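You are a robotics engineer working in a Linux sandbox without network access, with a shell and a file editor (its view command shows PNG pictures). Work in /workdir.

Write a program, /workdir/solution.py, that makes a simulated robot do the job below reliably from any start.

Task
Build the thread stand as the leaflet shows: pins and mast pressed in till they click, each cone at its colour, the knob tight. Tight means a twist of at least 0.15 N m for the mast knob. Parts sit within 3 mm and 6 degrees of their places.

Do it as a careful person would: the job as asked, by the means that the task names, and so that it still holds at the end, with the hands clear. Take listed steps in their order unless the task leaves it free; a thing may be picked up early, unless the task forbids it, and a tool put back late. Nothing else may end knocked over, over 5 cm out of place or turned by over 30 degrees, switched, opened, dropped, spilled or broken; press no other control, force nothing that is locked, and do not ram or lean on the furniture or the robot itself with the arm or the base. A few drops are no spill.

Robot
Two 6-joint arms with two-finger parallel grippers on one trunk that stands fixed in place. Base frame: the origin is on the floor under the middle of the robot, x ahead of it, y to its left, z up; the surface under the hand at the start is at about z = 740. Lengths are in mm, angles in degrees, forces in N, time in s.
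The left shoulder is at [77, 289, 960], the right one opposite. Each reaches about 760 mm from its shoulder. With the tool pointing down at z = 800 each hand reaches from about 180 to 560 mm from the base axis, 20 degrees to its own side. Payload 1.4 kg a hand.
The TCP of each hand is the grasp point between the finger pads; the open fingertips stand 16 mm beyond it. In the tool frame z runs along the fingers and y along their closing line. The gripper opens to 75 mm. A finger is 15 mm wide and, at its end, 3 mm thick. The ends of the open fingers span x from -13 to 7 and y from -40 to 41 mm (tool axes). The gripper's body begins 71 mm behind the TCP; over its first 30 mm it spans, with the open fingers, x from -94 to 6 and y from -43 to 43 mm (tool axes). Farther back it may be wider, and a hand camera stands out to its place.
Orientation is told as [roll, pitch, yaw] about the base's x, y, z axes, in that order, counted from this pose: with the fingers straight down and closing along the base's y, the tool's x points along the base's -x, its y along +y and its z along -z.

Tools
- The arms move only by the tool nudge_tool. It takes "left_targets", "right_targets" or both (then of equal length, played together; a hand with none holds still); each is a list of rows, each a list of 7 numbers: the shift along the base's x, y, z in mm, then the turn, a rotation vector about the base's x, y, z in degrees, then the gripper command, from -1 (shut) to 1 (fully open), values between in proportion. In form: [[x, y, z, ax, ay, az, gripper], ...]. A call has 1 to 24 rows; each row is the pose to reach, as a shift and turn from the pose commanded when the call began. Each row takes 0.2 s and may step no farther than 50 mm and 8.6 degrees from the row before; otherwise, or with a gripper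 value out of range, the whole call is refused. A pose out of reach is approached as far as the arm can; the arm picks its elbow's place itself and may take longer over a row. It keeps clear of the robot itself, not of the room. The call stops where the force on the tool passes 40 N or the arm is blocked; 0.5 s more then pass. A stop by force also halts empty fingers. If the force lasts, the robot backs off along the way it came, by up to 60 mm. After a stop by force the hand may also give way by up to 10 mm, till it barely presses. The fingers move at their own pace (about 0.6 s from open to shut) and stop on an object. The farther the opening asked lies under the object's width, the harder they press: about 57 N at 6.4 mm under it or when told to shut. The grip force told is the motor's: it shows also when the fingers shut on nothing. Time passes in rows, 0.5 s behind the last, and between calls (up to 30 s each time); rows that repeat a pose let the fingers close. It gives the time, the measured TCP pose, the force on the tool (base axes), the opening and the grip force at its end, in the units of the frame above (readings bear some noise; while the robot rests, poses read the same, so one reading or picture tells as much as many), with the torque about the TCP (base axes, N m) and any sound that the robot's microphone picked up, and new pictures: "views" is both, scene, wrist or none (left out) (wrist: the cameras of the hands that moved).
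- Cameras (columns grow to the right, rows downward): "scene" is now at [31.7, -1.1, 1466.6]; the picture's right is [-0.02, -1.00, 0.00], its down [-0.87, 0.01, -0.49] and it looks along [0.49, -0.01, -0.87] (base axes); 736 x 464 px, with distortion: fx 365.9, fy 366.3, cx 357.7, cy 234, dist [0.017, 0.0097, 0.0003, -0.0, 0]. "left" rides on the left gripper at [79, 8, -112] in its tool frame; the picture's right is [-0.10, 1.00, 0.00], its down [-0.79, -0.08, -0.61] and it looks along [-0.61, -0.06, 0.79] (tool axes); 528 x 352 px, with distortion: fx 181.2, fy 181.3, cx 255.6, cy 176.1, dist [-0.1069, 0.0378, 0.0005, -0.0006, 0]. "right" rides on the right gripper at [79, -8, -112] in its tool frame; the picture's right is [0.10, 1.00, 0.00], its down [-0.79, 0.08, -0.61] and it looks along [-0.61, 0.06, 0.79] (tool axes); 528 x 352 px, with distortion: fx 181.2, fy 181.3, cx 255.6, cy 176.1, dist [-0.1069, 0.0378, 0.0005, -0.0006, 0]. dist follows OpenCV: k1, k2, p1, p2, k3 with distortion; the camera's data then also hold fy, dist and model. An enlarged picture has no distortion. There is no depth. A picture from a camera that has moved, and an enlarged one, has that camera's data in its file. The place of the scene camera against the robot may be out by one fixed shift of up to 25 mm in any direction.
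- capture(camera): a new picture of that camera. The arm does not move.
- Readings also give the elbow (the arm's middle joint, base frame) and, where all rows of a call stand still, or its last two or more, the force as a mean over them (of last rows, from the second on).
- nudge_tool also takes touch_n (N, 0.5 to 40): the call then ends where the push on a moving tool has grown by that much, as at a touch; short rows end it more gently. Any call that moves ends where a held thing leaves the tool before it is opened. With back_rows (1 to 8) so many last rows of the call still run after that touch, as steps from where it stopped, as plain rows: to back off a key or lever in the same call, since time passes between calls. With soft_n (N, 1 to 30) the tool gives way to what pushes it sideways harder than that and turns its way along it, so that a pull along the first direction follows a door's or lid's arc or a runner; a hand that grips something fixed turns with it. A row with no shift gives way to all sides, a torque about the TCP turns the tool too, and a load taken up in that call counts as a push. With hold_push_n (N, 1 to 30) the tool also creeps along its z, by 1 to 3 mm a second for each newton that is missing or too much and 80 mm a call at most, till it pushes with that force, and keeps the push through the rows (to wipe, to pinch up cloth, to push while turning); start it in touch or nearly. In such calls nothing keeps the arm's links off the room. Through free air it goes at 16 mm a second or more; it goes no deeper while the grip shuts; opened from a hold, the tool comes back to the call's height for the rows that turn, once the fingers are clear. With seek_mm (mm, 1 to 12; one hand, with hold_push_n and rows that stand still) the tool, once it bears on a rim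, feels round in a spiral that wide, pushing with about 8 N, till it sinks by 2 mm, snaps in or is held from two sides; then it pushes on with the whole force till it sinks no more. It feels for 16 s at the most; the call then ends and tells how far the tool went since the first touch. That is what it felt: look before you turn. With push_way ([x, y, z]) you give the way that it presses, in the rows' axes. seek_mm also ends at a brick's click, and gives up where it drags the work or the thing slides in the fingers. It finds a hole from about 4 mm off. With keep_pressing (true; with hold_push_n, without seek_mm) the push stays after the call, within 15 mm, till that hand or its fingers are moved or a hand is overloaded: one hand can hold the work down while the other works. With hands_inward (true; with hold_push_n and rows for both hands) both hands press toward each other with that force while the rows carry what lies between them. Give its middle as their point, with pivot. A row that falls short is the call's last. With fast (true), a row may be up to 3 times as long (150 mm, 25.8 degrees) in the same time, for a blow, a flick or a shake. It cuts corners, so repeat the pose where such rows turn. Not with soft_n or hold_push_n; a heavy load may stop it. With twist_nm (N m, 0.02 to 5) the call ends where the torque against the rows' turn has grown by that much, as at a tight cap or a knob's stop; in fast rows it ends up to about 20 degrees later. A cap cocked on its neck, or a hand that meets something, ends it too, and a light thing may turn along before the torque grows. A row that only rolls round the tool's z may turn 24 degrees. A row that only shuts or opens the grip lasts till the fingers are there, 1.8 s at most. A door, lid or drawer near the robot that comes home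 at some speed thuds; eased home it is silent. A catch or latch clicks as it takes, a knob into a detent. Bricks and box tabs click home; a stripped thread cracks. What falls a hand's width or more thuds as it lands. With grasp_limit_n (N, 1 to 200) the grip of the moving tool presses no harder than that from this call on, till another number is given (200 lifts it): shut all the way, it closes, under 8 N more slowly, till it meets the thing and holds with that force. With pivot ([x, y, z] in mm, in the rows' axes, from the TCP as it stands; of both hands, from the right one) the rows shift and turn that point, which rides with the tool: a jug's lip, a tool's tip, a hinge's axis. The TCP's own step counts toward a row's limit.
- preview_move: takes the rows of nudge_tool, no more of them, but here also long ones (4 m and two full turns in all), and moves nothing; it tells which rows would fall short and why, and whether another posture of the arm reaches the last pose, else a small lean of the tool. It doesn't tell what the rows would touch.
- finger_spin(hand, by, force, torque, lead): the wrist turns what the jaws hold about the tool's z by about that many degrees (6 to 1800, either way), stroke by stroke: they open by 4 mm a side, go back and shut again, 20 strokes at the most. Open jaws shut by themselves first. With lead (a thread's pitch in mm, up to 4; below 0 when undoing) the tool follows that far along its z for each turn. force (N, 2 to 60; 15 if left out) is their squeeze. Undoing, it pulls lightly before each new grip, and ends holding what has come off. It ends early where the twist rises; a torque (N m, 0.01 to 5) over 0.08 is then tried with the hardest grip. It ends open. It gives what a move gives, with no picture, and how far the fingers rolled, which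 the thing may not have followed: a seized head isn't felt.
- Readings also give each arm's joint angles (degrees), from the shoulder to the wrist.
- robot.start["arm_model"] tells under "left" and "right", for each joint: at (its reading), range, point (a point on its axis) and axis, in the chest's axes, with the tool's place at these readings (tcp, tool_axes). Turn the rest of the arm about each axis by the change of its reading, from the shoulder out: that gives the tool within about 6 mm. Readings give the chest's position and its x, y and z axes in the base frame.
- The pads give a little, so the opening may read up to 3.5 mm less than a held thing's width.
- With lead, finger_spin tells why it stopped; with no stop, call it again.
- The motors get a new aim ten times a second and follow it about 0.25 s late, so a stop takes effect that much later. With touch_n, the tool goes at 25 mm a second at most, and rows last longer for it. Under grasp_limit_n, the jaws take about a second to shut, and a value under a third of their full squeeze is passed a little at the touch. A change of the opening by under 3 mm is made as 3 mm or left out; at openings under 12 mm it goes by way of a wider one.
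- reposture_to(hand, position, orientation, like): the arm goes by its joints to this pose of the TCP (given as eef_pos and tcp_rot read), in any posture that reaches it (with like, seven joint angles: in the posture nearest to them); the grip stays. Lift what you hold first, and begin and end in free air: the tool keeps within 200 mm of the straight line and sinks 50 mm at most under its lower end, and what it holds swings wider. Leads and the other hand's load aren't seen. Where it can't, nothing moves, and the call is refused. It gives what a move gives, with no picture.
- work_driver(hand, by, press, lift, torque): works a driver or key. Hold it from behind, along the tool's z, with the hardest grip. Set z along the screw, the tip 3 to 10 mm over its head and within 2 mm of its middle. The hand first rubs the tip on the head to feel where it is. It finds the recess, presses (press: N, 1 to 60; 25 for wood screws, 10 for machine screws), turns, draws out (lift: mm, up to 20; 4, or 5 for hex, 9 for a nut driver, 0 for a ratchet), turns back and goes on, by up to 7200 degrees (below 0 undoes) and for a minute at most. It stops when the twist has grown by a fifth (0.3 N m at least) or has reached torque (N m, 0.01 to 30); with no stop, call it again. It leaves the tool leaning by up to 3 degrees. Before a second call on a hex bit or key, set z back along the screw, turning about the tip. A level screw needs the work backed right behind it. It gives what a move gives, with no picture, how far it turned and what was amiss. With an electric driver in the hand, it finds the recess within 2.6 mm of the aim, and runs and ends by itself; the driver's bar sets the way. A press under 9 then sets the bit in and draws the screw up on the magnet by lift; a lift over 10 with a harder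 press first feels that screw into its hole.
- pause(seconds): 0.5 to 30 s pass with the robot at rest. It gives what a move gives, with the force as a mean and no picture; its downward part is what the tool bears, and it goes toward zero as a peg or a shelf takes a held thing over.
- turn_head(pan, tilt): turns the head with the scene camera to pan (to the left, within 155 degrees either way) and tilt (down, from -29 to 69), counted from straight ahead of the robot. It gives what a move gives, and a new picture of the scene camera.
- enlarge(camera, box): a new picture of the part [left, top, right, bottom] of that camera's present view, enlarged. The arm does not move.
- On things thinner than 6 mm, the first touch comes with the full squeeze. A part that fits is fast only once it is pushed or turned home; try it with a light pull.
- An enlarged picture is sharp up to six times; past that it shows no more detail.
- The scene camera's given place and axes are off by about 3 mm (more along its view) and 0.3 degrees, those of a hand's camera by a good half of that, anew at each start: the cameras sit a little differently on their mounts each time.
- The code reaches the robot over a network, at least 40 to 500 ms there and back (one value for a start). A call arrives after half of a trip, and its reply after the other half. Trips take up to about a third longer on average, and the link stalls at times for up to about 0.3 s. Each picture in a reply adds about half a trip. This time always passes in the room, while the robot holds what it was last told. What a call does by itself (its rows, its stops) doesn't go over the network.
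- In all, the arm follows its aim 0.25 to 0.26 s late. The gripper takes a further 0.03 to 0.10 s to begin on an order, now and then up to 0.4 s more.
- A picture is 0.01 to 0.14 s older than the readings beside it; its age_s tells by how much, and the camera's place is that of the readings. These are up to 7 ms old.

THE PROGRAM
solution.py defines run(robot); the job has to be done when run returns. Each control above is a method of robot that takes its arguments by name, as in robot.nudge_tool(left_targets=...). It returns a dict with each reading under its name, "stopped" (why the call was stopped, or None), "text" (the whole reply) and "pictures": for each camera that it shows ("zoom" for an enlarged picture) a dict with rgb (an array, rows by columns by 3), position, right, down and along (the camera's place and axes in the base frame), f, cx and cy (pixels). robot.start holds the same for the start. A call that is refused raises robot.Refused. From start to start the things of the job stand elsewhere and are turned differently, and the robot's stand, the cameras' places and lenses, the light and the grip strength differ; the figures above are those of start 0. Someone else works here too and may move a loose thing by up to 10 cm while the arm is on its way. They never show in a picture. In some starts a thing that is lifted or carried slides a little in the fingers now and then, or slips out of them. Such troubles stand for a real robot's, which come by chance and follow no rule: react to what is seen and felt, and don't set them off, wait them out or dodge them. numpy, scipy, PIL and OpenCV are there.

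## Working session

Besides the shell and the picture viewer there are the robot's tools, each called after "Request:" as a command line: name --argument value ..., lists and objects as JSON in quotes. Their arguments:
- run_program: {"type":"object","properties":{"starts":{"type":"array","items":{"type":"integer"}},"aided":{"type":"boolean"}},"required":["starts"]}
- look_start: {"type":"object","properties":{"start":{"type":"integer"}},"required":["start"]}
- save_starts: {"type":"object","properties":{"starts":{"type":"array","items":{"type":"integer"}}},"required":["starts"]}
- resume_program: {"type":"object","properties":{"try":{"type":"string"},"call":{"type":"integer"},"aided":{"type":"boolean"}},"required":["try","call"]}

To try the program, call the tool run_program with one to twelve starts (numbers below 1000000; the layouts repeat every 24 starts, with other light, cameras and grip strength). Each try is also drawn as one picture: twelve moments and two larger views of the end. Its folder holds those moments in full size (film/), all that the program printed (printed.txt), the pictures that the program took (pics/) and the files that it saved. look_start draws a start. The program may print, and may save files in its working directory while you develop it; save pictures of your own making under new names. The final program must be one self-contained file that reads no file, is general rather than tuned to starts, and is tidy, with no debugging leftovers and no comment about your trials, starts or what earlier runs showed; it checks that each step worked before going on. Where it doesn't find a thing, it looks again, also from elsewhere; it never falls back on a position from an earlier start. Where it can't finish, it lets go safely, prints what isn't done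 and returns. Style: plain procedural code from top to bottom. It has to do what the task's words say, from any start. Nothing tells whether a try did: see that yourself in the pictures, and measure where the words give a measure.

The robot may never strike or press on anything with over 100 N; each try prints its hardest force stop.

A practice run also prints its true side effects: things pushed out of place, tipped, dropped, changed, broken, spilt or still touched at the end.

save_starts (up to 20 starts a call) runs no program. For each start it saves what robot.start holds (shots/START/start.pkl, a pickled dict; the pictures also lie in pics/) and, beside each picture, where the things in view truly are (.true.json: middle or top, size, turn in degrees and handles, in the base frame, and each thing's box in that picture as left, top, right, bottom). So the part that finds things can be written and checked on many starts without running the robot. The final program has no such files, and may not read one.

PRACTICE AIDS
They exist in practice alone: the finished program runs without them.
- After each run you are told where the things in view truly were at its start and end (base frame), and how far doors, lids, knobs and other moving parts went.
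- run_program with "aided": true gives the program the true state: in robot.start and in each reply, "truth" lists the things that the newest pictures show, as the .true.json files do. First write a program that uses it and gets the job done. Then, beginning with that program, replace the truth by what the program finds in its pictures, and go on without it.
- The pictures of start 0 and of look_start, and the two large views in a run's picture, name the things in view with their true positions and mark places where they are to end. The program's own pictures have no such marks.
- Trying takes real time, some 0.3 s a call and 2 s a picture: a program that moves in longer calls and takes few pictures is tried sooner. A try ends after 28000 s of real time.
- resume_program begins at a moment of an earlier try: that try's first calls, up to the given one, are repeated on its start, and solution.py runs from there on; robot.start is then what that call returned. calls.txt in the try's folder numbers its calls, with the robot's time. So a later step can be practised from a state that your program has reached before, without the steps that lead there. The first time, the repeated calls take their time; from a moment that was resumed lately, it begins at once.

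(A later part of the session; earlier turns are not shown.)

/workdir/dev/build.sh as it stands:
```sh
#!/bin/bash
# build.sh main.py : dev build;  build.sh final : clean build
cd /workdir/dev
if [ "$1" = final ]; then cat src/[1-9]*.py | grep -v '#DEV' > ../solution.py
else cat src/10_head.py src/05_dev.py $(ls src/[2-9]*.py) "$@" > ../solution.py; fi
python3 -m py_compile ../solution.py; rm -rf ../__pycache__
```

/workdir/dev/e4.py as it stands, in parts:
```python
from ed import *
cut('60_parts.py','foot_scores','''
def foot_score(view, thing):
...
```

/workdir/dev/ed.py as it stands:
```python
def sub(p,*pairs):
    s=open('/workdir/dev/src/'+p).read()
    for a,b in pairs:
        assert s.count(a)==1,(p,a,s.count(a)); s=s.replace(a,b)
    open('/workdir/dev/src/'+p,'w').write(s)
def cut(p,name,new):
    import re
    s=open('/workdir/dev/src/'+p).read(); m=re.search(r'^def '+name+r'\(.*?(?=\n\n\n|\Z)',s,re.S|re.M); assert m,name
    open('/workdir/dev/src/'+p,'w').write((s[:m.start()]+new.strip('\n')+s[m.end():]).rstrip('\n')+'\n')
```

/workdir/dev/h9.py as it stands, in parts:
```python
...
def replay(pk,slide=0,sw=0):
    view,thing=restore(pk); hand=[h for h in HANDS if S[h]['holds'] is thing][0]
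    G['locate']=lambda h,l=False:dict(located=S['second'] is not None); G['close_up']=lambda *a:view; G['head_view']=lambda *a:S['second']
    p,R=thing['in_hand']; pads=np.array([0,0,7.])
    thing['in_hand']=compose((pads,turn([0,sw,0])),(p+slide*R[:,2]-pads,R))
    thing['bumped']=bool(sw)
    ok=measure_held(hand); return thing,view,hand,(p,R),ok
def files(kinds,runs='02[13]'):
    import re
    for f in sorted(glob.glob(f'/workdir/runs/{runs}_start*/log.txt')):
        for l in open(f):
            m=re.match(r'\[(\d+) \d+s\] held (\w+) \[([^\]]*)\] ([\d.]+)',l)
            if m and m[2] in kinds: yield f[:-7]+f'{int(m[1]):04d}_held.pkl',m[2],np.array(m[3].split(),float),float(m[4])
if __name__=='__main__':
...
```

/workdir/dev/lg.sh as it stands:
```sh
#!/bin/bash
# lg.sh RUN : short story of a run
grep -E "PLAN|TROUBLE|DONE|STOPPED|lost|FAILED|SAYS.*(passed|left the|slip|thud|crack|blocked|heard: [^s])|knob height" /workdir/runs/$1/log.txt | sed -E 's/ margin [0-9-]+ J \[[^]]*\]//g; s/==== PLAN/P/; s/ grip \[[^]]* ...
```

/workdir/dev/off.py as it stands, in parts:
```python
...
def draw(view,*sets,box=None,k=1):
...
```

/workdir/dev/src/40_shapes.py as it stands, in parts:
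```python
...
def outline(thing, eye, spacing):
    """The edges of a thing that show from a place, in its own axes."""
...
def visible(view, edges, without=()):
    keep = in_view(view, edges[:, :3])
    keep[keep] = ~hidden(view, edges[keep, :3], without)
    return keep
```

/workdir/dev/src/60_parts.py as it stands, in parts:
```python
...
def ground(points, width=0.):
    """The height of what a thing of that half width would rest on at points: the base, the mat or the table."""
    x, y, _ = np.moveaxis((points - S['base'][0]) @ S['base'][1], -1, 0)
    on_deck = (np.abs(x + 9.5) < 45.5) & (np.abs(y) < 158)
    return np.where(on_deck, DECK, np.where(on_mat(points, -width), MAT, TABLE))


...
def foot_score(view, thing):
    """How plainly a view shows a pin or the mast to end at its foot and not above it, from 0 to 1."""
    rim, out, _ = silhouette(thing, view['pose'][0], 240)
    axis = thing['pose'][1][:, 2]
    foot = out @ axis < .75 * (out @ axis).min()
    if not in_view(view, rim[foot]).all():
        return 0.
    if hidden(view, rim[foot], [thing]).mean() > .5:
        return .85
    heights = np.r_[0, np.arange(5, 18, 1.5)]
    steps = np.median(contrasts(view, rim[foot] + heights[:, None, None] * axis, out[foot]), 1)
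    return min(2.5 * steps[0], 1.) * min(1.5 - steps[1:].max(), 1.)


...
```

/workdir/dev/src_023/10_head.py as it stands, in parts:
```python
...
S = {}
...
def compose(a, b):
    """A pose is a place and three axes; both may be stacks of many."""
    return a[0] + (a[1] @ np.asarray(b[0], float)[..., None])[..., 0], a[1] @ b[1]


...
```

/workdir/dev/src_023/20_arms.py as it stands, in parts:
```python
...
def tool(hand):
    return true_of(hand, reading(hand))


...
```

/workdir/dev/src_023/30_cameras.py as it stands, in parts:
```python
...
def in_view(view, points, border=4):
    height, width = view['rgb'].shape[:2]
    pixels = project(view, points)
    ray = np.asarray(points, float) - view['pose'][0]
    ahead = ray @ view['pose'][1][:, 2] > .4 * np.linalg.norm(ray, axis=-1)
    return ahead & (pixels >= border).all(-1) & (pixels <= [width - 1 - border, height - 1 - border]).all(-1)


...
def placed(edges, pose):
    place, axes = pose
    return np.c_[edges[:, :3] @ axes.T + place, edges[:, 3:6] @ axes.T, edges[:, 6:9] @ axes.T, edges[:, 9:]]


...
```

```bash
cd /workdir/dev; cat > /tmp/t.py <<'E'
import sys; sys.path.insert(0,'/workdir/dev')
from h9 import *
ims=[]
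for pk in ('023_start45/0719','023_start45/0744','023_start85/0549','021_start31/0591'):
    thing,view,hand,was,ok=replay('/workdir/runs/'+pk+'_held.pkl')
    print(pk,thing['pose'][0]-S['base'][0],thing['pose'][1][:,2],compose(tool(hand),was)[0]-S['base'][0],ok)
    e=placed(outline(thing,view['pose'][0],2),thing['pose'])
    ims.append(draw(view,e,e[visible(view,e,[thing])]))
cv2.imwrite('a.png',np.vstack([np.hstack(ims[:2]),np.hstack(ims[2:])]))
E
python3 /tmp/t.py
```

```text
023_start45/0719 [-22.7 -10.4  -6.5] [0.1 0.  1. ] [-22.7 -10.7  -6.5] True
023_start45/0744 [ 1.6 -2.3 -6.3] [-0.  0.  1.] [ 1.6 -1.9 20.7] True
023_start85/0549 [-2.6 -3.3 17.2] [0. 0. 1.] [-3.  -1.9 16.5] True
021_start31/0591 [-3.3 -1.8 21.4] [ 0. -0.  1.] [-3.9 -1.3 20.2] True
```

View /workdir/dev/a.png

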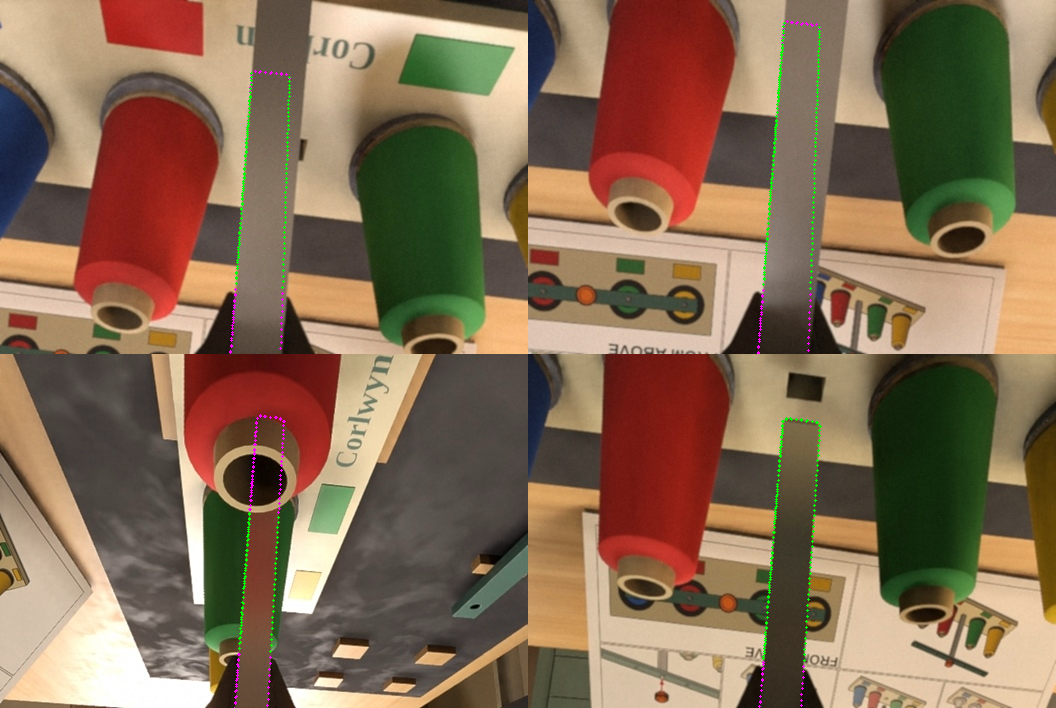

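```bash
cd /workdir/dev; cat > /tmp/e.py <<'E'
from ed import *
sub('60_parts.py',("    if not in_view(view, rim[foot]).all():","    if not in_view(view, rim[foot]).all() or thing['pose'][0][2] < ground(thing['pose'][0]):"))
E
PYTHONPATH=. python3 /tmp/e.py; cat mock.py | head -120
```

```text
"""perfect-kinematics mock: exercises planning and motion code without pictures"""
import p1, off
from p1 import *
G=off.__dict__; YAW=[]; TW=[]
class Mock:
    Refused=Exception
    def __init__(s): s.cmd={h:reading(h) for h in HANDS}; s.r=dict(S['reading']); s.rows=0; s.calls=0; s.low=99
    def nudge_tool(s,views=None,**kw):
        h='left' if 'left_targets' in kw else 'right'; rows=np.array(kw[h+'_targets']); assert 1<=len(rows)<=24
        prev=s.cmd[h]
        for row in rows:
            p=displaced(s.cmd[h],row[:6]); d=difference(p,prev); assert length(d[:3])<=50 and length(d[3:])<=8.6,d; prev=p
            m=reach_margin(h,p)
            if m<-5 and m<s.low: s.low=m; print('    out of reach',h,p[0],m,joints_for(h,p))
        s.cmd[h]=p; R=p[1]@DOWN; s.rows+=len(rows); s.calls+=1
        s.r[h+'_eef_pos']=p[0]; s.r[h+'_tcp_rot']=np.degrees([np.arctan2(R[2,1],R[2,2]),-np.arcsin(R[2,0]),np.arctan2(R[1,0],R[0,0])])
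        w=37.5*(rows[-1][6]+1); s.r[h+'_gripper_width']=w if w>0 else S['w']-1
        s.r.update(stopped=None,text='heard: snap' if S[h]['holds'] and S[h]['holds']['kind'] in STEEL and held_pose(h,p)[0][2]<759 else ''); return dict(s.r)
def nt(what,*a):
    if what=='travel' and (a[3]<0 or V): print('    travel',*a)
    if what=='say' and a[0] in('TROUBLE','replan'): print('   ',*a)
    if what=='plan': S['w']=a[0]['width']; print('  ',tint_of(a[0]['thing']),desc(a[0]),end='\n' if V else '')
def sv(kind):
    for h in HANDS: park(h)
def hunt_(t): raise Trouble('hunt '+t['kind'])
G.update(find_mount=lambda *a:None,note=nt,locate=lambda h,l=False:dict(located=True),measure_held=lambda h,l=False:True,sight=lambda *a:None,bar_turn=lambda:YAW.pop() if YAW else 0,knob_height=lambda:0,twist=lambda h:(TW.append(1),.5*(len(TW)>40))[1],balance=lambda v:S['grey'].update(left=1,right=1),close_up=lambda *a:None,fit_thing=lambda t,*a:(t['pose'],1),evidence=lambda *a:1,survey=sv,hunt=hunt_,JOINT_PLAY=np.zeros(6))
V='v' in sys.argv
if __name__=='__main__':
  for n in [int(a) for a in sys.argv[1:] if a!='v']:
    world(n); S.update(grey={},heard=''); S['robot']=m=Mock(); print('==',n); t0=time.time()
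    for t in S['parts']: t.update(score=1,view=None)
    for h in HANDS: park(h); calibrate(h)
    try:
        assemble('pin',[(None,on_base(0,y,-12)) for y in PIN_HOLES])
        assemble('disc',[(None,on_base(0,y,0)) for y in PIN_HOLES[::-1]])
        assemble('holder',[(None,on_base(0,y,4.8)) for y in PIN_HOLES])
        assemble('cone',[(c,on_base(0,y,4.8)) for c,y in zip(S['labels'],PIN_HOLES)][::-1])
        assemble('mast',[(None,on_base(0,0,-12))]); assemble('bar',[(None,on_base(0,0,148.3))]); YAW[:]=[0,0,0,-5,-5,0,5]; TW.clear(); S['w']=25; fasten_knob()
    except Trouble as e: print('TROUBLE',e)
    print('\n  rows',m.rows,'calls',m.calls,'cpu',round(time.time()-t0))
```

```bash
cd /workdir/dev; (python3 mock.py 0 1 2 3 4 5 6 7 8 9 10 11 > m1.txt 2>&1 &); python3 mock.py 12 13 14 15 16 17 18 19 20 21 22 23 > m2.txt 2>&1; sleep 20; cat m1.txt m2.txt | grep -o -E "^== [0-9]+|TROUBLE.*|travel (left|right) [0-9]+ [0-9]+ -[0-9.]{3}|out of reach (left|right)|rows [0-9]+ calls [0-9]+ cpu [0-9]+|Error.*|replan" | tr '\n' ';' | sed 's/== /\n/g'
```

```text
0;travel right 1120 80 -2.0;rows 4303 calls 547 cpu 24;
1;rows 4293 calls 564 cpu 32;
2;rows 4284 calls 567 cpu 18;
3;rows 4173 calls 548 cpu 25;
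4;rows 4374 calls 568 cpu 35;
5;rows 4291 calls 570 cpu 18;
6;rows 4276 calls 563 cpu 27;
7;rows 4481 calls 631 cpu 14;
8;rows 4458 calls 569 cpu 21;
9;rows 4312 calls 565 cpu 27;
10;rows 4161 calls 565 cpu 26;
11;rows 4210 calls 551 cpu 24;
12;rows 4197 calls 550 cpu 24;
13;out of reach right;rows 4219 calls 568 cpu 29;
14;rows 4208 calls 569 cpu 24;
15;travel right 1120 80 -0.8;travel right 1120 80 -2.1;rows 4303 calls 566 cpu 34;
16;rows 4404 calls 567 cpu 25;
17;rows 4297 calls 566 cpu 28;
18;rows 4285 calls 567 cpu 26;
19;rows 4427 calls 567 cpu 22;
20;rows 4222 calls 551 cpu 28;
21;rows 4309 calls 553 cpu 18;
22;travel right 1120 80 -2.0;rows 4286 calls 547 cpu 23;
23;rows 4351 calls 554 cpu 18;
```

```bash
cd /workdir/dev; cat x0.py | head; ./build.sh x0.py; rm -rf src_024; cp -r src src_024; python3 -m pyflakes ../solution.py 2>/dev/null | head; df -h /workdir | tail -1
```

```text
/dev/vda        252G  6.3G   75G   8% /
```

Request:
run_program --starts '[24,26,30,33,35,40,42,46,47]'

```text
start 24: the program ran to its end; ended at 1484 s after 872 calls; force stops 0; side effects: none; picture: runs/024_start24/film.png
truly, at the start (base frame, mm): felt disc middle [380.0, 335.0, 761.0], turned -90.0 degrees; cone holder middle [385.0, -202.0, 766.0], turned 66.0 degrees; yellow overlock cone middle [458.0, 329.0, 793.0], turned -73.0 degrees; felt disc middle [380.0, 250.0, 761.0], turned -90.0 degrees; cone holder middle [391.0, -382.0, 755.0], turned -22.0 degrees; green overlock cone middle [640.0, 340.0, 782.0], turned 162.0 degrees; felt disc middle [295.0, 335.0, 761.0], turned -90.0 degrees; cone holder middle [299.0, -211.0, 766.0], turned -110.0 degrees; red overlock cone middle [456.0, 225.0, 793.0], turned 18.0 degrees; felt disc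 middle [295.0, 250.0, 761.0], turned -90.0 degrees; cone holder middle [248.0, -213.0, 766.0], turned 172.0 degrees; blue overlock cone middle [640.0, 258.0, 782.0], turned 178.0 degrees; thread guide bar middle [320.0, 20.0, 763.0], turned -90.0 degrees; spool pin middle [545.0, -203.0, 792.0], turned -90.0 degrees; spool pin middle [545.0, -248.0, 792.0], turned -90.0 degrees; spool pin middle [545.0, -293.0, 792.0], turned -90.0 degrees
truly, at the end (base frame, mm): felt disc middle [491.0, 63.0, 771.0], turned -150.0 degrees; cone holder middle [491.0, 132.0, 789.0], turned 127.0 degrees; yellow overlock cone middle [492.0, 133.0, 816.0], turned -118.0 degrees; felt disc middle [490.0, -42.0, 771.0], turned -120.0 degrees; green overlock cone middle [492.0, 62.0, 816.0], turned 129.0 degrees; felt disc middle [491.0, 132.0, 771.0], turned 165.0 degrees; cone holder middle [491.0, -42.0, 789.0], turned -128.0 degrees; red overlock cone middle [492.0, -42.0, 816.0], turned -13.0 degrees; felt disc middle [490.0, -111.0, 771.0], turned -135.0 degrees; cone holder middle [490.0, -112.0, 789.0], turned 115.0 degrees; blue overlock cone middle [491.0, -112.0, 816.0], turned 134.0 degrees; thread guide bar middle [490.0, 11.0, 921.0], turned -91.0 degrees; spool pin middle [490.0, -112.0, 798.0], turned -91.0 degrees; guide mast middle [490.0, 10.0, 846.0], turned 89.0 degrees; mast knob middle [490.0, 10.0, 935.0], turned -21.0 degrees; yellow t-shirt middle [517.0, -596.0, 766.0], its own corners (two of the hem, then the upper outer ends) [[535.0, -604.0, 741.0], [501.0, -546.0, 741.0], [479.0, -509.0, 745.0], [583.0, -669.0, 741.0]], the middle of its top edge [516.0, -481.0, 741.0], 24% lying open
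The thread stand is built.

start 26: the program ran to its end; ended at 1053 s after 643 calls; force stops 0; side effects: none; picture: runs/024_start26/film.png
truly, at the start (base frame, mm): felt disc middle [430.0, 335.0, 761.0], turned -90.0 degrees; cone holder middle [303.0, -101.0, 766.0], turned 72.0 degrees; yellow overlock cone middle [547.0, 345.0, 793.0], turned 107.0 degrees; felt disc middle [430.0, 250.0, 761.0], turned -90.0 degrees; cone holder middle [281.0, -167.0, 755.0], turned -118.0 degrees; green overlock cone middle [687.0, 298.0, 782.0], turned -157.0 degrees; felt disc middle [345.0, 335.0, 761.0], turned -90.0 degrees; cone holder middle [429.0, -350.0, 766.0], turned 169.0 degrees; red overlock cone middle [515.0, 250.0, 793.0], turned -90.0 degrees; felt disc middle [345.0, 250.0, 761.0], turned -90.0 degrees; cone holder middle [305.0, -233.0, 766.0], turned 69.0 degrees; blue overlock cone middle [577.0, 269.0, 793.0], turned 86.0 degrees; thread guide bar middle [370.0, 20.0, 763.0], turned -90.0 degrees; spool pin middle [595.0, -203.0, 792.0], turned -90.0 degrees; spool pin middle [595.0, -248.0, 792.0], turned -90.0 degrees; spool pin middle [595.0, -293.0, 792.0], turned -90.0 degrees
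truly, at the end (base frame, mm): felt disc middle [541.0, -42.0, 771.0], turned -120.0 degrees; cone holder middle [540.0, 132.0, 789.0], turned 113.0 degrees; yellow overlock cone middle [539.0, 133.0, 816.0], turned 67.0 degrees; felt disc middle [541.0, 62.0, 771.0], turned -150.0 degrees; cone holder middle [540.0, -112.0, 789.0], turned 148.0 degrees; green overlock cone middle [541.0, 61.0, 816.0], turned -147.0 degrees; felt disc middle [540.0, 131.0, 771.0], turned -147.0 degrees; cone holder middle [541.0, 62.0, 789.0], turned -175.0 degrees; red overlock cone middle [541.0, -42.0, 816.0], turned -120.0 degrees; felt disc middle [540.0, -112.0, 771.0], turned -144.0 degrees; cone holder middle [541.0, -41.0, 789.0], turned 144.0 degrees; blue overlock cone middle [540.0, -112.0, 816.0], turned 26.0 degrees; thread guide bar middle [540.0, 10.0, 921.0], turned -88.0 degrees; spool pin middle [540.0, -112.0, 799.0], turned -74.0 degrees; guide mast middle [540.0, 10.0, 846.0], turned -90.0 degrees; mast knob middle [430.0, -137.0, 764.0], turned 111.0 degrees
Stopped: a knob is out of reach. Not done: knob, last check.

start 30: the program ran to its end; ended at 1288 s after 851 calls; force stops 0; side effects: none; picture: runs/024_start30/film.png
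truly, at the start (base frame, mm): felt disc middle [380.0, 185.0, 761.0], turned -90.0 degrees; cone holder middle [404.0, -169.0, 766.0], turned 131.0 degrees; yellow overlock cone middle [465.0, 185.0, 793.0], turned -90.0 degrees; felt disc middle [380.0, 100.0, 761.0], turned -90.0 degrees; cone holder middle [299.0, -299.0, 766.0], turned 35.0 degrees; green overlock cone middle [570.0, 208.0, 793.0], turned -90.0 degrees; felt disc middle [295.0, 185.0, 761.0], turned -90.0 degrees; cone holder middle [403.0, -410.0, 766.0], turned -136.0 degrees; red overlock cone middle [465.0, 100.0, 793.0], turned -90.0 degrees; felt disc middle [295.0, 100.0, 761.0], turned -90.0 degrees; cone holder middle [220.0, -149.0, 751.0], turned -99.0 degrees; blue overlock cone middle [550.0, 100.0, 793.0], turned -90.0 degrees; thread guide bar middle [320.0, -130.0, 763.0], turned -90.0 degrees; spool pin middle [545.0, -353.0, 792.0], turned -90.0 degrees; spool pin middle [545.0, -398.0, 792.0], turned -90.0 degrees; spool pin middle [545.0, -443.0, 792.0], turned -90.0 degrees
truly, at the end (base frame, mm): felt disc middle [490.0, -17.0, 771.0], turned -119.0 degrees; cone holder middle [490.0, -88.0, 789.0], turned 148.0 degrees; yellow overlock cone middle [491.0, -18.0, 816.0], turned -120.0 degrees; felt disc middle [490.0, -261.0, 771.0], turned -75.0 degrees; cone holder middle [490.0, -192.0, 789.0], turned -9.0 degrees; green overlock cone middle [492.0, -88.0, 816.0], turned -119.0 degrees; felt disc middle [489.0, -88.0, 771.0], turned -120.0 degrees; cone holder middle [490.0, -18.0, 789.0], turned -89.0 degrees; red overlock cone middle [489.0, -192.0, 816.0], turned -75.0 degrees; felt disc middle [490.0, -191.0, 771.0], turned -103.0 degrees; cone holder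 middle [490.0, -262.0, 789.0], turned -172.0 degrees; blue overlock cone middle [490.0, -263.0, 816.0], turned -121.0 degrees; thread guide bar middle [490.0, -140.0, 921.0], turned 90.0 degrees; spool pin middle [490.0, -18.0, 799.0], turned -45.0 degrees; spool pin middle [490.0, -88.0, 798.0], turned -46.0 degrees; guide mast middle [490.0, -140.0, 846.0], turned -90.0 degrees
The thread stand is built.

start 33: the program ran to its end; ended at 549 s after 413 calls; force stops 0; side effects: none; picture: runs/024_start33/film.png
truly, at the start (base frame, mm): felt disc middle [380.0, 185.0, 761.0], turned -90.0 degrees; cone holder middle [253.0, -381.0, 766.0], turned -80.0 degrees; yellow overlock cone middle [491.0, 215.0, 793.0], turned -172.0 degrees; felt disc middle [380.0, 100.0, 761.0], turned -90.0 degrees; cone holder middle [216.0, -315.0, 751.0], turned -87.0 degrees; green overlock cone middle [624.0, 153.0, 782.0], turned 51.0 degrees; felt disc middle [295.0, 185.0, 761.0], turned -90.0 degrees; cone holder middle [316.0, -307.0, 766.0], turned 47.0 degrees; red overlock cone middle [465.0, 100.0, 793.0], turned -90.0 degrees; felt disc middle [295.0, 100.0, 761.0], turned -90.0 degrees; cone holder middle [280.0, -134.0, 766.0], turned -75.0 degrees; blue overlock cone middle [538.0, 121.0, 793.0], turned 37.0 degrees; thread guide bar middle [320.0, -130.0, 763.0], turned -90.0 degrees; spool pin middle [545.0, -353.0, 792.0], turned -90.0 degrees; spool pin middle [545.0, -398.0, 792.0], turned -90.0 degrees; spool pin middle [545.0, -443.0, 792.0], turned -90.0 degrees
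truly, at the end (base frame, mm): felt disc middle [490.0, -88.0, 771.0], turned -118.0 degrees; cone holder middle [489.0, -89.0, 789.0], turned -112.0 degrees; yellow overlock cone middle [491.0, 215.0, 793.0], turned -172.0 degrees; felt disc middle [490.0, -261.0, 771.0], turned -73.0 degrees; cone holder middle [216.0, -315.0, 751.0], turned -87.0 degrees; green overlock cone middle [624.0, 153.0, 782.0], turned 51.0 degrees; felt disc middle [491.0, -18.0, 771.0], turned -60.0 degrees; cone holder middle [491.0, -18.0, 789.0], turned 17.0 degrees; red overlock cone middle [465.0, 100.0, 793.0], turned -90.0 degrees; felt disc middle [490.0, -192.0, 771.0], turned -104.0 degrees; cone holder middle [491.0, -192.0, 789.0], turned -106.0 degrees; blue overlock cone middle [538.0, 121.0, 793.0], turned 37.0 degrees; thread guide bar middle [320.0, -130.0, 763.0], turned -90.0 degrees; spool pin middle [491.0, -18.0, 798.0], turned -44.0 degrees; spool pin middle [489.0, -89.0, 798.0], turned -44.0 degrees; spool pin middle [491.0, -192.0, 798.0], turned -58.0 degrees
Stopped: a holder is out of reach. Not done: holders, cones, mast, guide bar, knob, last check.

start 35: the program ran to its end; ended at 1321 s after 840 calls; force stops 0; side effects: none; picture: runs/024_start35/film.png
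truly, at the start (base frame, mm): felt disc middle [380.0, 235.0, 761.0], turned -90.0 degrees; cone holder middle [275.0, -123.0, 766.0], turned 78.0 degrees; yellow overlock cone middle [458.0, 277.0, 793.0], turned -141.0 degrees; felt disc middle [380.0, 150.0, 761.0], turned -90.0 degrees; cone holder middle [256.0, -456.0, 766.0], turned -61.0 degrees; green overlock cone middle [555.0, 278.0, 793.0], turned 144.0 degrees; felt disc middle [295.0, 235.0, 761.0], turned -90.0 degrees; cone holder middle [323.0, -362.0, 766.0], turned 160.0 degrees; red overlock cone middle [470.0, 178.0, 793.0], turned 149.0 degrees; felt disc middle [295.0, 150.0, 761.0], turned -90.0 degrees; cone holder middle [407.0, -462.0, 766.0], turned 17.0 degrees; blue overlock cone middle [554.0, 114.0, 793.0], turned 98.0 degrees; thread guide bar middle [320.0, -80.0, 763.0], turned -90.0 degrees; spool pin middle [545.0, -303.0, 792.0], turned -90.0 degrees; spool pin middle [545.0, -348.0, 792.0], turned -90.0 degrees; spool pin middle [545.0, -393.0, 792.0], turned -90.0 degrees
truly, at the end (base frame, mm): felt disc middle [491.0, -38.0, 771.0], turned -150.0 degrees; cone holder middle [490.0, -142.0, 789.0], turned 63.0 degrees; yellow overlock cone middle [492.0, 32.0, 816.0], turned 173.0 degrees; felt disc middle [491.0, -212.0, 771.0], turned -99.0 degrees; cone holder middle [491.0, -38.0, 789.0], turned 74.0 degrees; green overlock cone middle [492.0, -38.0, 816.0], turned 114.0 degrees; felt disc middle [491.0, 32.0, 771.0], turned -104.0 degrees; cone holder middle [490.0, -212.0, 789.0], turned 9.0 degrees; red overlock cone middle [491.0, -143.0, 816.0], turned 118.0 degrees; felt disc middle [489.0, -142.0, 771.0], turned -103.0 degrees; cone holder middle [490.0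, 32.0, 789.0], turned 80.0 degrees; blue overlock cone middle [490.0, -213.0, 816.0], turned 82.0 degrees; thread guide bar middle [490.0, -90.0, 921.0], turned -90.0 degrees; spool pin middle [490.0, 32.0, 798.0], turned -45.0 degrees; guide mast middle [490.0, -90.0, 846.0], turned -90.0 degrees; mast knob middle [490.0, -90.0, 935.0], turned 164.0 degrees
The thread stand is built.

start 40: the program ran to its end; ended at 1357 s after 944 calls; force stops 0; side effects: none; picture: runs/024_start40/film.png
truly, at the start (base frame, mm): felt disc middle [430.0, 235.0, 761.0], turned -90.0 degrees; cone holder middle [455.0, -22.0, 766.0], turned -121.0 degrees; yellow overlock cone middle [515.0, 235.0, 793.0], turned -90.0 degrees; felt disc middle [430.0, 150.0, 761.0], turned -90.0 degrees; cone holder middle [320.0, -154.0, 766.0], turned -86.0 degrees; green overlock cone middle [604.0, 271.0, 793.0], turned -7.0 degrees; felt disc middle [345.0, 235.0, 761.0], turned -90.0 degrees; cone holder middle [396.0, -407.0, 766.0], turned -42.0 degrees; red overlock cone middle [515.0, 150.0, 793.0], turned -90.0 degrees; felt disc middle [345.0, 150.0, 761.0], turned -90.0 degrees; cone holder middle [306.0, -106.0, 766.0], turned 13.0 degrees; blue overlock cone middle [697.0, 179.0, 782.0], turned -106.0 degrees; thread guide bar middle [370.0, -80.0, 763.0], turned -90.0 degrees; spool pin middle [595.0, -303.0, 792.0], turned -90.0 degrees; spool pin middle [595.0, -348.0, 792.0], turned -90.0 degrees; spool pin middle [595.0, -393.0, 792.0], turned -90.0 degrees
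truly, at the end (base frame, mm): felt disc middle [540.0, 32.0, 771.0], turned -119.0 degrees; cone holder middle [541.0, 33.0, 789.0], turned -144.0 degrees; yellow overlock cone middle [542.0, 33.0, 816.0], turned -119.0 degrees; felt disc middle [540.0, -141.0, 771.0], turned -166.0 degrees; cone holder middle [541.0, -38.0, 789.0], turned -116.0 degrees; green overlock cone middle [542.0, -38.0, 816.0], turned -52.0 degrees; felt disc middle [540.0, -37.0, 771.0], turned -136.0 degrees; red overlock cone middle [542.0, -142.0, 816.0], turned -134.0 degrees; felt disc middle [540.0, -211.0, 771.0], turned -104.0 degrees; cone holder middle [541.0, -142.0, 789.0], turned -15.0 degrees; blue overlock cone middle [539.0, -212.0, 816.0], turned -136.0 degrees; thread guide bar middle [540.0, -90.0, 921.0], turned 90.0 degrees; spool pin middle [540.0, 32.0, 798.0], turned -61.0 degrees; guide mast middle [540.0, -90.0, 846.0], turned -90.0 degrees; mast knob middle [540.0, -90.0, 935.0], turned 13.0 degrees
The thread stand is built.

start 42: the program ran to its end; ended at 1575 s after 901 calls; force stops 0; side effects: none; picture: runs/024_start42/film.png
truly, at the start (base frame, mm): felt disc middle [380.0, 285.0, 761.0], turned -90.0 degrees; cone holder middle [438.0, -412.0, 766.0], turned -70.0 degrees; yellow overlock cone middle [499.0, 295.0, 793.0], turned 176.0 degrees; felt disc middle [380.0, 200.0, 761.0], turned -90.0 degrees; cone holder middle [387.0, -107.0, 766.0], turned -146.0 degrees; green overlock cone middle [624.0, 274.0, 782.0], turned 156.0 degrees; felt disc middle [295.0, 285.0, 761.0], turned -90.0 degrees; cone holder middle [453.0, -258.0, 766.0], turned 41.0 degrees; red overlock cone middle [491.0, 214.0, 793.0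], turned -132.0 degrees; felt disc middle [295.0, 200.0, 761.0], turned -90.0 degrees; cone holder middle [221.0, -239.0, 751.0], turned -68.0 degrees; blue overlock cone middle [571.0, 85.0, 793.0], turned -82.0 degrees; thread guide bar middle [320.0, -30.0, 763.0], turned -90.0 degrees; spool pin middle [545.0, -253.0, 792.0], turned -90.0 degrees; spool pin middle [545.0, -298.0, 792.0], turned -90.0 degrees; spool pin middle [545.0, -343.0, 792.0], turned -90.0 degrees
truly, at the end (base frame, mm): felt disc middle [490.0, 12.0, 771.0], turned -135.0 degrees; cone holder middle [490.0, -93.0, 789.0], turned -38.0 degrees; yellow overlock cone middle [499.0, 295.0, 793.0], turned 176.0 degrees; felt disc middle [490.0, -91.0, 771.0], turned -118.0 degrees; cone holder middle [490.0, 82.0, 789.0], turned -118.0 degrees; green overlock cone middle [624.0, 274.0, 782.0], turned 156.0 degrees; felt disc middle [491.0, 82.0, 771.0], turned -30.0 degrees; cone holder middle [491.0, 12.0, 789.0], turned 86.0 degrees; red overlock cone middle [491.0, 214.0, 793.0], turned -132.0 degrees; felt disc middle [490.0, -162.0, 771.0], turned -124.0 degrees; cone holder middle [221.0, -239.0, 751.0], turned -68.0 degrees; blue overlock cone middle [571.0, 84.0, 793.0], turned -81.0 degrees; thread guide bar middle [320.0, -30.0, 763.0], turned -90.0 degrees; spool pin middle [491.0, 12.0, 798.0], turned -45.0 degrees; spool pin middle [490.0, 82.0, 799.0], turned -42.0 degrees; spool pin middle [490.0, -92.0, 799.0], turned -45.0 degrees
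Stopped: a holder is not in its place. Not done: holders, cones, mast, guide bar, knob, last check.

start 46: the program ran to its end; ended at 1227 s after 823 calls; force stops 0; side effects: none; picture: runs/024_start46/film.png
truly, at the start (base frame, mm): felt disc middle [380.0, 335.0, 761.0], turned -90.0 degrees; cone holder middle [389.0, -384.0, 751.0], turned -19.0 degrees; yellow overlock cone middle [522.0, 345.0, 793.0], turned 52.0 degrees; felt disc middle [380.0, 250.0, 761.0], turned -90.0 degrees; cone holder middle [419.0, -259.0, 766.0], turned 157.0 degrees; green overlock cone middle [630.0, 362.0, 782.0], turned -87.0 degrees; felt disc middle [295.0, 335.0, 761.0], turned -90.0 degrees; cone holder middle [395.0, -112.0, 766.0], turned -17.0 degrees; red overlock cone middle [478.0, 257.0, 793.0], turned 135.0 degrees; felt disc middle [295.0, 250.0, 761.0], turned -90.0 degrees; cone holder middle [265.0, -108.0, 766.0], turned 113.0 degrees; blue overlock cone middle [629.0, 264.0, 782.0], turned 9.0 degrees; thread guide bar middle [320.0, 20.0, 763.0], turned -90.0 degrees; spool pin middle [545.0, -203.0, 792.0], turned -90.0 degrees; spool pin middle [545.0, -248.0, 792.0], turned -90.0 degrees; spool pin middle [545.0, -293.0, 792.0], turned -90.0 degrees
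truly, at the end (base frame, mm): felt disc middle [491.0, 62.0, 771.0], turned -152.0 degrees; yellow overlock cone middle [492.0, 131.0, 816.0], turned -152.0 degrees; felt disc middle [491.0, -42.0, 771.0], turned -126.0 degrees; green overlock cone middle [488.0, 63.0, 816.0], turned -99.0 degrees; felt disc middle [491.0, 132.0, 771.0], turned 29.0 degrees; cone holder middle [491.0, 132.0, 789.0], turned -104.0 degrees; red overlock cone middle [493.0, -42.0, 816.0], turned 89.0 degrees; felt disc middle [489.0, -112.0, 771.0], turned -135.0 degrees; cone holder middle [491.0, -42.0, 789.0], turned 88.0 degrees; blue overlock cone middle [492.0, -113.0, 816.0], turned -66.0 degrees; thread guide bar middle [490.0, 10.0, 921.0], turned -92.0 degrees; spool pin middle [490.0, -112.0, 798.0], turned -92.0 degrees; guide mast middle [490.0, 10.0, 846.0], turned -91.0 degrees; mast knob middle [490.0, 10.0, 935.0], turned 111.0 degrees; yellow t-shirt middle [517.0, -596.0, 766.0], its own corners (two of the hem, then the upper outer ends) [[535.0, -604.0, 741.0], [501.0, -546.0, 741.0], [479.0, -509.0, 745.0], [583.0, -669.0, 741.0]], the middle of its top edge [516.0, -481.0, 741.0], 24% lying open
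The thread stand is built.

start 47: the program ran to its end; ended at 1764 s after 1006 calls; force stops 0; side effects: none; picture: runs/024_start47/film.png
truly, at the start (base frame, mm): felt disc middle [430.0, 235.0, 761.0], turned -90.0 degrees; cone holder middle [278.0, -283.0, 755.0], turned 136.0 degrees; yellow overlock cone middle [515.0, 235.0, 793.0], turned -90.0 degrees; felt disc middle [430.0, 150.0, 761.0], turned -90.0 degrees; cone holder middle [411.0, -185.0, 766.0], turned 90.0 degrees; green overlock cone middle [600.0, 235.0, 793.0], turned -90.0 degrees; felt disc middle [345.0, 235.0, 761.0], turned -90.0 degrees; cone holder middle [606.0, -537.0, 751.0], turned 57.0 degrees; red overlock cone middle [515.0, 150.0, 793.0], turned -90.0 degrees; felt disc middle [345.0, 150.0, 761.0], turned -90.0 degrees; cone holder middle [347.0, -360.0, 766.0], turned 121.0 degrees; blue overlock cone middle [600.0, 150.0, 793.0], turned -90.0 degrees; thread guide bar middle [370.0, -80.0, 763.0], turned -90.0 degrees; spool pin middle [595.0, -303.0, 792.0], turned -90.0 degrees; spool pin middle [595.0, -348.0, 792.0], turned -90.0 degrees; spool pin middle [595.0, -393.0, 792.0], turned -90.0 degrees
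truly, at the end (base frame, mm): felt disc middle [541.0, 32.0, 771.0], turned -103.0 degrees; cone holder middle [540.0, -37.0, 789.0], turned -74.0 degrees; yellow overlock cone middle [542.0, 33.0, 816.0], turned -120.0 degrees; felt disc middle [540.0, -212.0, 771.0], turned -105.0 degrees; cone holder middle [541.0, 32.0, 789.0], turned 104.0 degrees; green overlock cone middle [541.0, -37.0, 816.0], turned -120.0 degrees; felt disc middle [540.0, -38.0, 771.0], turned -135.0 degrees; red overlock cone middle [541.0, -141.0, 816.0], turned -120.0 degrees; felt disc middle [541.0, -142.0, 771.0], turned -105.0 degrees; cone holder middle [540.0, -141.0, 789.0], turned -130.0 degrees; blue overlock cone middle [538.0, -211.0, 816.0], turned -119.0 degrees; thread guide bar middle [540.0, -90.0, 921.0], turned 90.0 degrees; spool pin middle [540.0, 32.0, 798.0], turned -45.0 degrees; guide mast middle [540.0, -90.0, 846.0], turned -90.0 degrees; mast knob middle [540.0, -90.0, 935.0], turned -132.0 degrees
The thread stand is built.
```

```bash
cd /workdir/dev; for r in 26 33 42; do echo "=== $r"; ./lg.sh 024_start$r 190 | grep -v DONE | tail -28; done
```

```text
=== 26
[40 65s] P pin right 8.08 from [ 55. -302. -18.] up to [ -0. 122. -12.] last tilt 45 > tilt 45
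[76 125s] P pin right 7.11 from [ 55. -347. -18.] up to [ -0. 52. -12.] last tilt 37 > tilt 38
[107 176s] P pin right 6.9 from [ 55. -258. -18.] up to [ 0. -52. -12.] last tilt 30 > tilt 30
[142 229s] P pin right 6.67 from [ 56. -213. -18.] up to [ 0. -122. -12.] last tilt 30 > tilt 30
[179 278s] P disc right 9.71 from [-195. 240. -10.] up to [ 0. -122. 0.] last tilt 40 > tilt 40
[182 294s] locate FAILED
[208 334s] P disc left 8.6 from [-110. 325. -10.] up to [ 0. -52. 0.] last tilt 35 > tilt 35
[235 381s] P disc left 8.22 from [-110. 240. -10.] up to [-0. 52. 0.] last tilt 25 > tilt 25
[264 429s] P disc left 7.81 from [-195. 325. -10.] up to [ -0. 122. 0.] last tilt 20 > tilt 20
[297 474s] P holder left 8.41 from [-237. -111. -18.] up to [ -0. 122. 5.] last tilt 23 > tilt 23
[328 530s] P holder right 8.97 from [-111. -360. -18.] up to [-0. 52. 5.] last tilt 38 > tilt 38
[353 574s] P holder right 9.06 from [-235. -243. -18.] up to [ 0. -52. 5.] last tilt 30 > tilt 30
[380 620s] P holder right 8.97 from [-259. -177. -29.] up to [ 0. -122. 5.] last tilt 15 > tilt 15
[414 667s] P red left 7.5 from [-25. 240. -18.] up to [ 0. -52. 5.] last tilt 38 > tilt 38
[436 713s] P yellow left 6.97 from [ 7. 336. -18.] up to [ -0. 122. 5.] last tilt 30 > tilt 30
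[461 758s] P green left 8.61 from [147. 289. -29.] up to [-0. 52. 5.] last tilt 45 > tilt 45
[463 765s] locate FAILED
[488 807s] P blue left 10.71 from [ 37. 260. -18.] up to [ 0. -122. 5.] last tilt 52 > tilt 52
[518 858s] P mast right 8.41 from [-189. -311. -18.] up to [ 0. 0. -12.] last tilt 38 > tilt 38
[560 922s] P bar right 14.09 from [-170. 10. -10.] up to [ 0. 0. 148.] last tilt 50 > tilt 50
[617 1000s] P knob right 9.99 from [-131. -155. -18.] up to [ 0. 0. 162.] last tilt 45 > tilt 45
[626 1016s] stopped in row 1 (right hand): the held thing left the tool; the commanded pose is now the measured one | 
[626 1017s] TROUBLE the right hand was stopped on its way: stopped in row 1 (right hand): the held thing left the tool; the commanded pose is now the measured one
[643 1052s] STOPPED a knob is out of reach ['knob', 'last check']
=== 33
[40 57s] P pin right 6.91 from [ 54. -212. -17.] up to [ -0. 122. -12.] last tilt 30 > tilt 30
[71 98s] P pin right 6.85 from [ 55. -258. -18.] up to [ -0. 52. -12.] last tilt 30 > tilt 30
[115 149s] P pin right 6.83 from [ 55. -303. -18.] up to [ 0. -52. -12.] last tilt 30 > tilt 30
[144 186s] P pin right 6.64 from [ 55. -348. -18.] up to [ 0. -122. -12.] last tilt 22 > tilt 23
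[146 190s] locate FAILED
[196 237s] P disc right 8.45 from [-110. 240. -10.] up to [ 0. -122. 0.] last tilt 20 > tilt 20
[228 286s] P disc right 8.59 from [-195. 240. -10.] up to [ 0. -52. 0.] last tilt 15 > tilt 15
[257 330s] P disc right 8.8 from [-110. 326. -10.] up to [-0. 52. 0.] last tilt 30 > tilt 30
[260 341s] locate FAILED
[288 376s] P disc left 8.51 from [-195. 325. -10.] up to [ -0. 122. 0.] last tilt 25 > tilt 25
[320 416s] P holder right 8.47 from [-174. -167. -18.] up to [ -0. 122. 5.] last tilt 23 > tilt 23
[348 459s] P holder right 9.15 from [-237. -241. -18.] up to [-0. 52. 5.] last tilt 8 > tilt 8
[375 499s] P holder right 9.15 from [-210. 6. -18.] up to [ 0. -52. 5.] last tilt 0 > tilt 0
[413 549s] STOPPED a holder is out of reach ['holders', 'cones', 'mast', 'guide bar', 'knob', 'last check']
=== 42
[713 1238s] TROUBLE the fingers met something above the holder
[720 1248s] P holder left 60.53 from [-256. -196. -12.] LYING to [-112. 51. -4.] VIA tilt 41 > tilt 37
[722 1257s] locate FAILED
[727 1265s] TROUBLE the fingers met something above the holder
[734 1283s] P holder left 75.84 from [-254. -198. -16.] LYING to [-112. 51. -4.] VIA tilt 33 > tilt 29
[738 1300s] locate FAILED
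[752 1316s] TROUBLE the fingers met something above the holder
[759 1326s] P holder left 72.09 from [-255. -196. -12.] LYING to [-112. 51. -4.] VIA tilt 27 > tilt 22
[761 1334s] locate FAILED
[775 1350s] TROUBLE the fingers met something above the holder
[782 1362s] P holder left 76.0 from [-255. -196. -12.] LYING to [-112. 51. -4.] VIA tilt 27 > tilt 22
[784 1370s] locate FAILED
[798 1387s] TROUBLE the fingers met something above the holder
[805 1397s] P holder left 78.52 from [-256. -196. -11.] LYING to [-112. 51. -4.] VIA tilt 33 > tilt 29
[807 1406s] locate FAILED
[821 1423s] TROUBLE the fingers met something above the holder
[828 1433s] P holder left 72.44 from [-255. -196. -11.] LYING to [-112. 51. -4.] VIA tilt 46 > tilt 37
[833 1447s] TROUBLE the fingers met something above the holder
[839 1459s] P holder left 87.34 from [-254. -198. -16.] LYING to [-112. 51. -4.] VIA tilt 33 > tilt 29
[843 1476s] locate FAILED
[857 1492s] TROUBLE the fingers met something above the holder
[864 1502s] P holder left 83.84 from [-255. -196. -12.] LYING to [-112. 51. -4.] VIA tilt 27 > tilt 22
[866 1510s] locate FAILED
[880 1526s] TROUBLE the fingers met something above the holder
[887 1543s] P holder left 77.83 from [-256. -196. -11.] LYING to [-112. 51. -4.] VIA tilt 41 > tilt 37
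[891 1560s] locate FAILED
[899 1571s] TROUBLE the fingers met something above the holder
[901 1575s] STOPPED a holder is not in its place ['holders', 'cones', 'mast', 'guide bar', 'knob', 'last check']
```

```bash
cd /workdir/dev; for r in 24 30 35 40 46 47; do echo "=== $r"; ./lg.sh 024_start$r 170 | grep -E "TROUBLE|VIA|lost|FAILED|left the|passed|thud|crack|blocked|knob height|LYING"; grep -E "groups|foot is lower|HUNT" ../runs/024_start$r/log.txt; done
```

```text
=== 24
[187 290s] locate FAILED
[337 531s] locate FAILED
[440 693s] locate FAILED
[488 783s] locate FAILED
[630 1008s] locate FAILED
[867 1481s] knob height 0.93 0.37
[554 897s] say groups [0.55, 0.48, 0.55]
[569 915s] say groups [0.53, 0.53, 0.53]
=== 30
[232 322s] locate FAILED
[381 524s] P holder right 26.36 from [-256. -11. -16.] LYING to [-97. 48. -4.] VIA tilt 8 > tilt 8
[406 562s] P holder right 11.77 from [-96. 47. -4.] LYING to [ 0. -122. 5.] last tilt 46 > tilt 52
[444 620s] locate FAILED
[846 1287s] knob height 0.9 0.29
=== 35
[330 482s] locate FAILED
[418 617s] locate FAILED
[835 1319s] knob height 0.94 0.3
=== 40
[251 326s] locate FAILED
[461 600s] TROUBLE the fingers met something above the cone
[494 664s] locate FAILED
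[540 736s] P blue left 14.83 from [156. 270. -29.] up to [-112. 95. -18.] VIA tilt 45 > tilt 45
[543 746s] locate FAILED
[939 1356s] knob height 0.72 0.52
=== 46
[173 236s] locate FAILED
[376 513s] P holder right 10.11 from [-101. -379. -16.] LYING to [ 0. -122. 5.] last tilt 38 > tilt 60
[412 563s] locate FAILED
[818 1226s] knob height 0.93 0.63
=== 47
[145 227s] locate FAILED
[244 391s] locate FAILED
[378 612s] locate FAILED
[404 652s] P holder right 18.86 from [ 58. -435. -16.] LYING to [-208. -185. -4.] VIA tilt 29 > tilt 29
[406 660s] locate FAILED
[429 694s] P holder right 9.49 from [-211. -185. -5.] LYING to [ 0. -122. 5.] last tilt 38 > tilt 60
[547 906s] locate FAILED
[559 924s] stopped in row 6 (right hand): the held thing left the tool; the commanded pose is now the measured one | 
[559 926s] TROUBLE the right hand was stopped on its way: stopped in row 6 (right hand): the held thing left the tool; the commanded pose is now the measured one
[568 952s] locate FAILED
[574 961s] TROUBLE the fingers met something above the cone
[580 975s] P blue left 14.51 from [ 61. 241. -18.] up to [-112. 72. -18.] VIA tilt 30 > tilt 30
[736 1229s] locate FAILED
[761 1255s] TROUBLE the knob does not go into its place
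[762 1255s] stopped in row 20 (right hand): the held thing left the tool; the commanded pose is now the measured one | heard: thud
[768 1269s] P knob right 12.31 from [-203. -51. -6.] LYING to [ 0. 0. 162.] last tilt 30 > tilt 60
[1001 1761s] knob height 0.94 0.58
```

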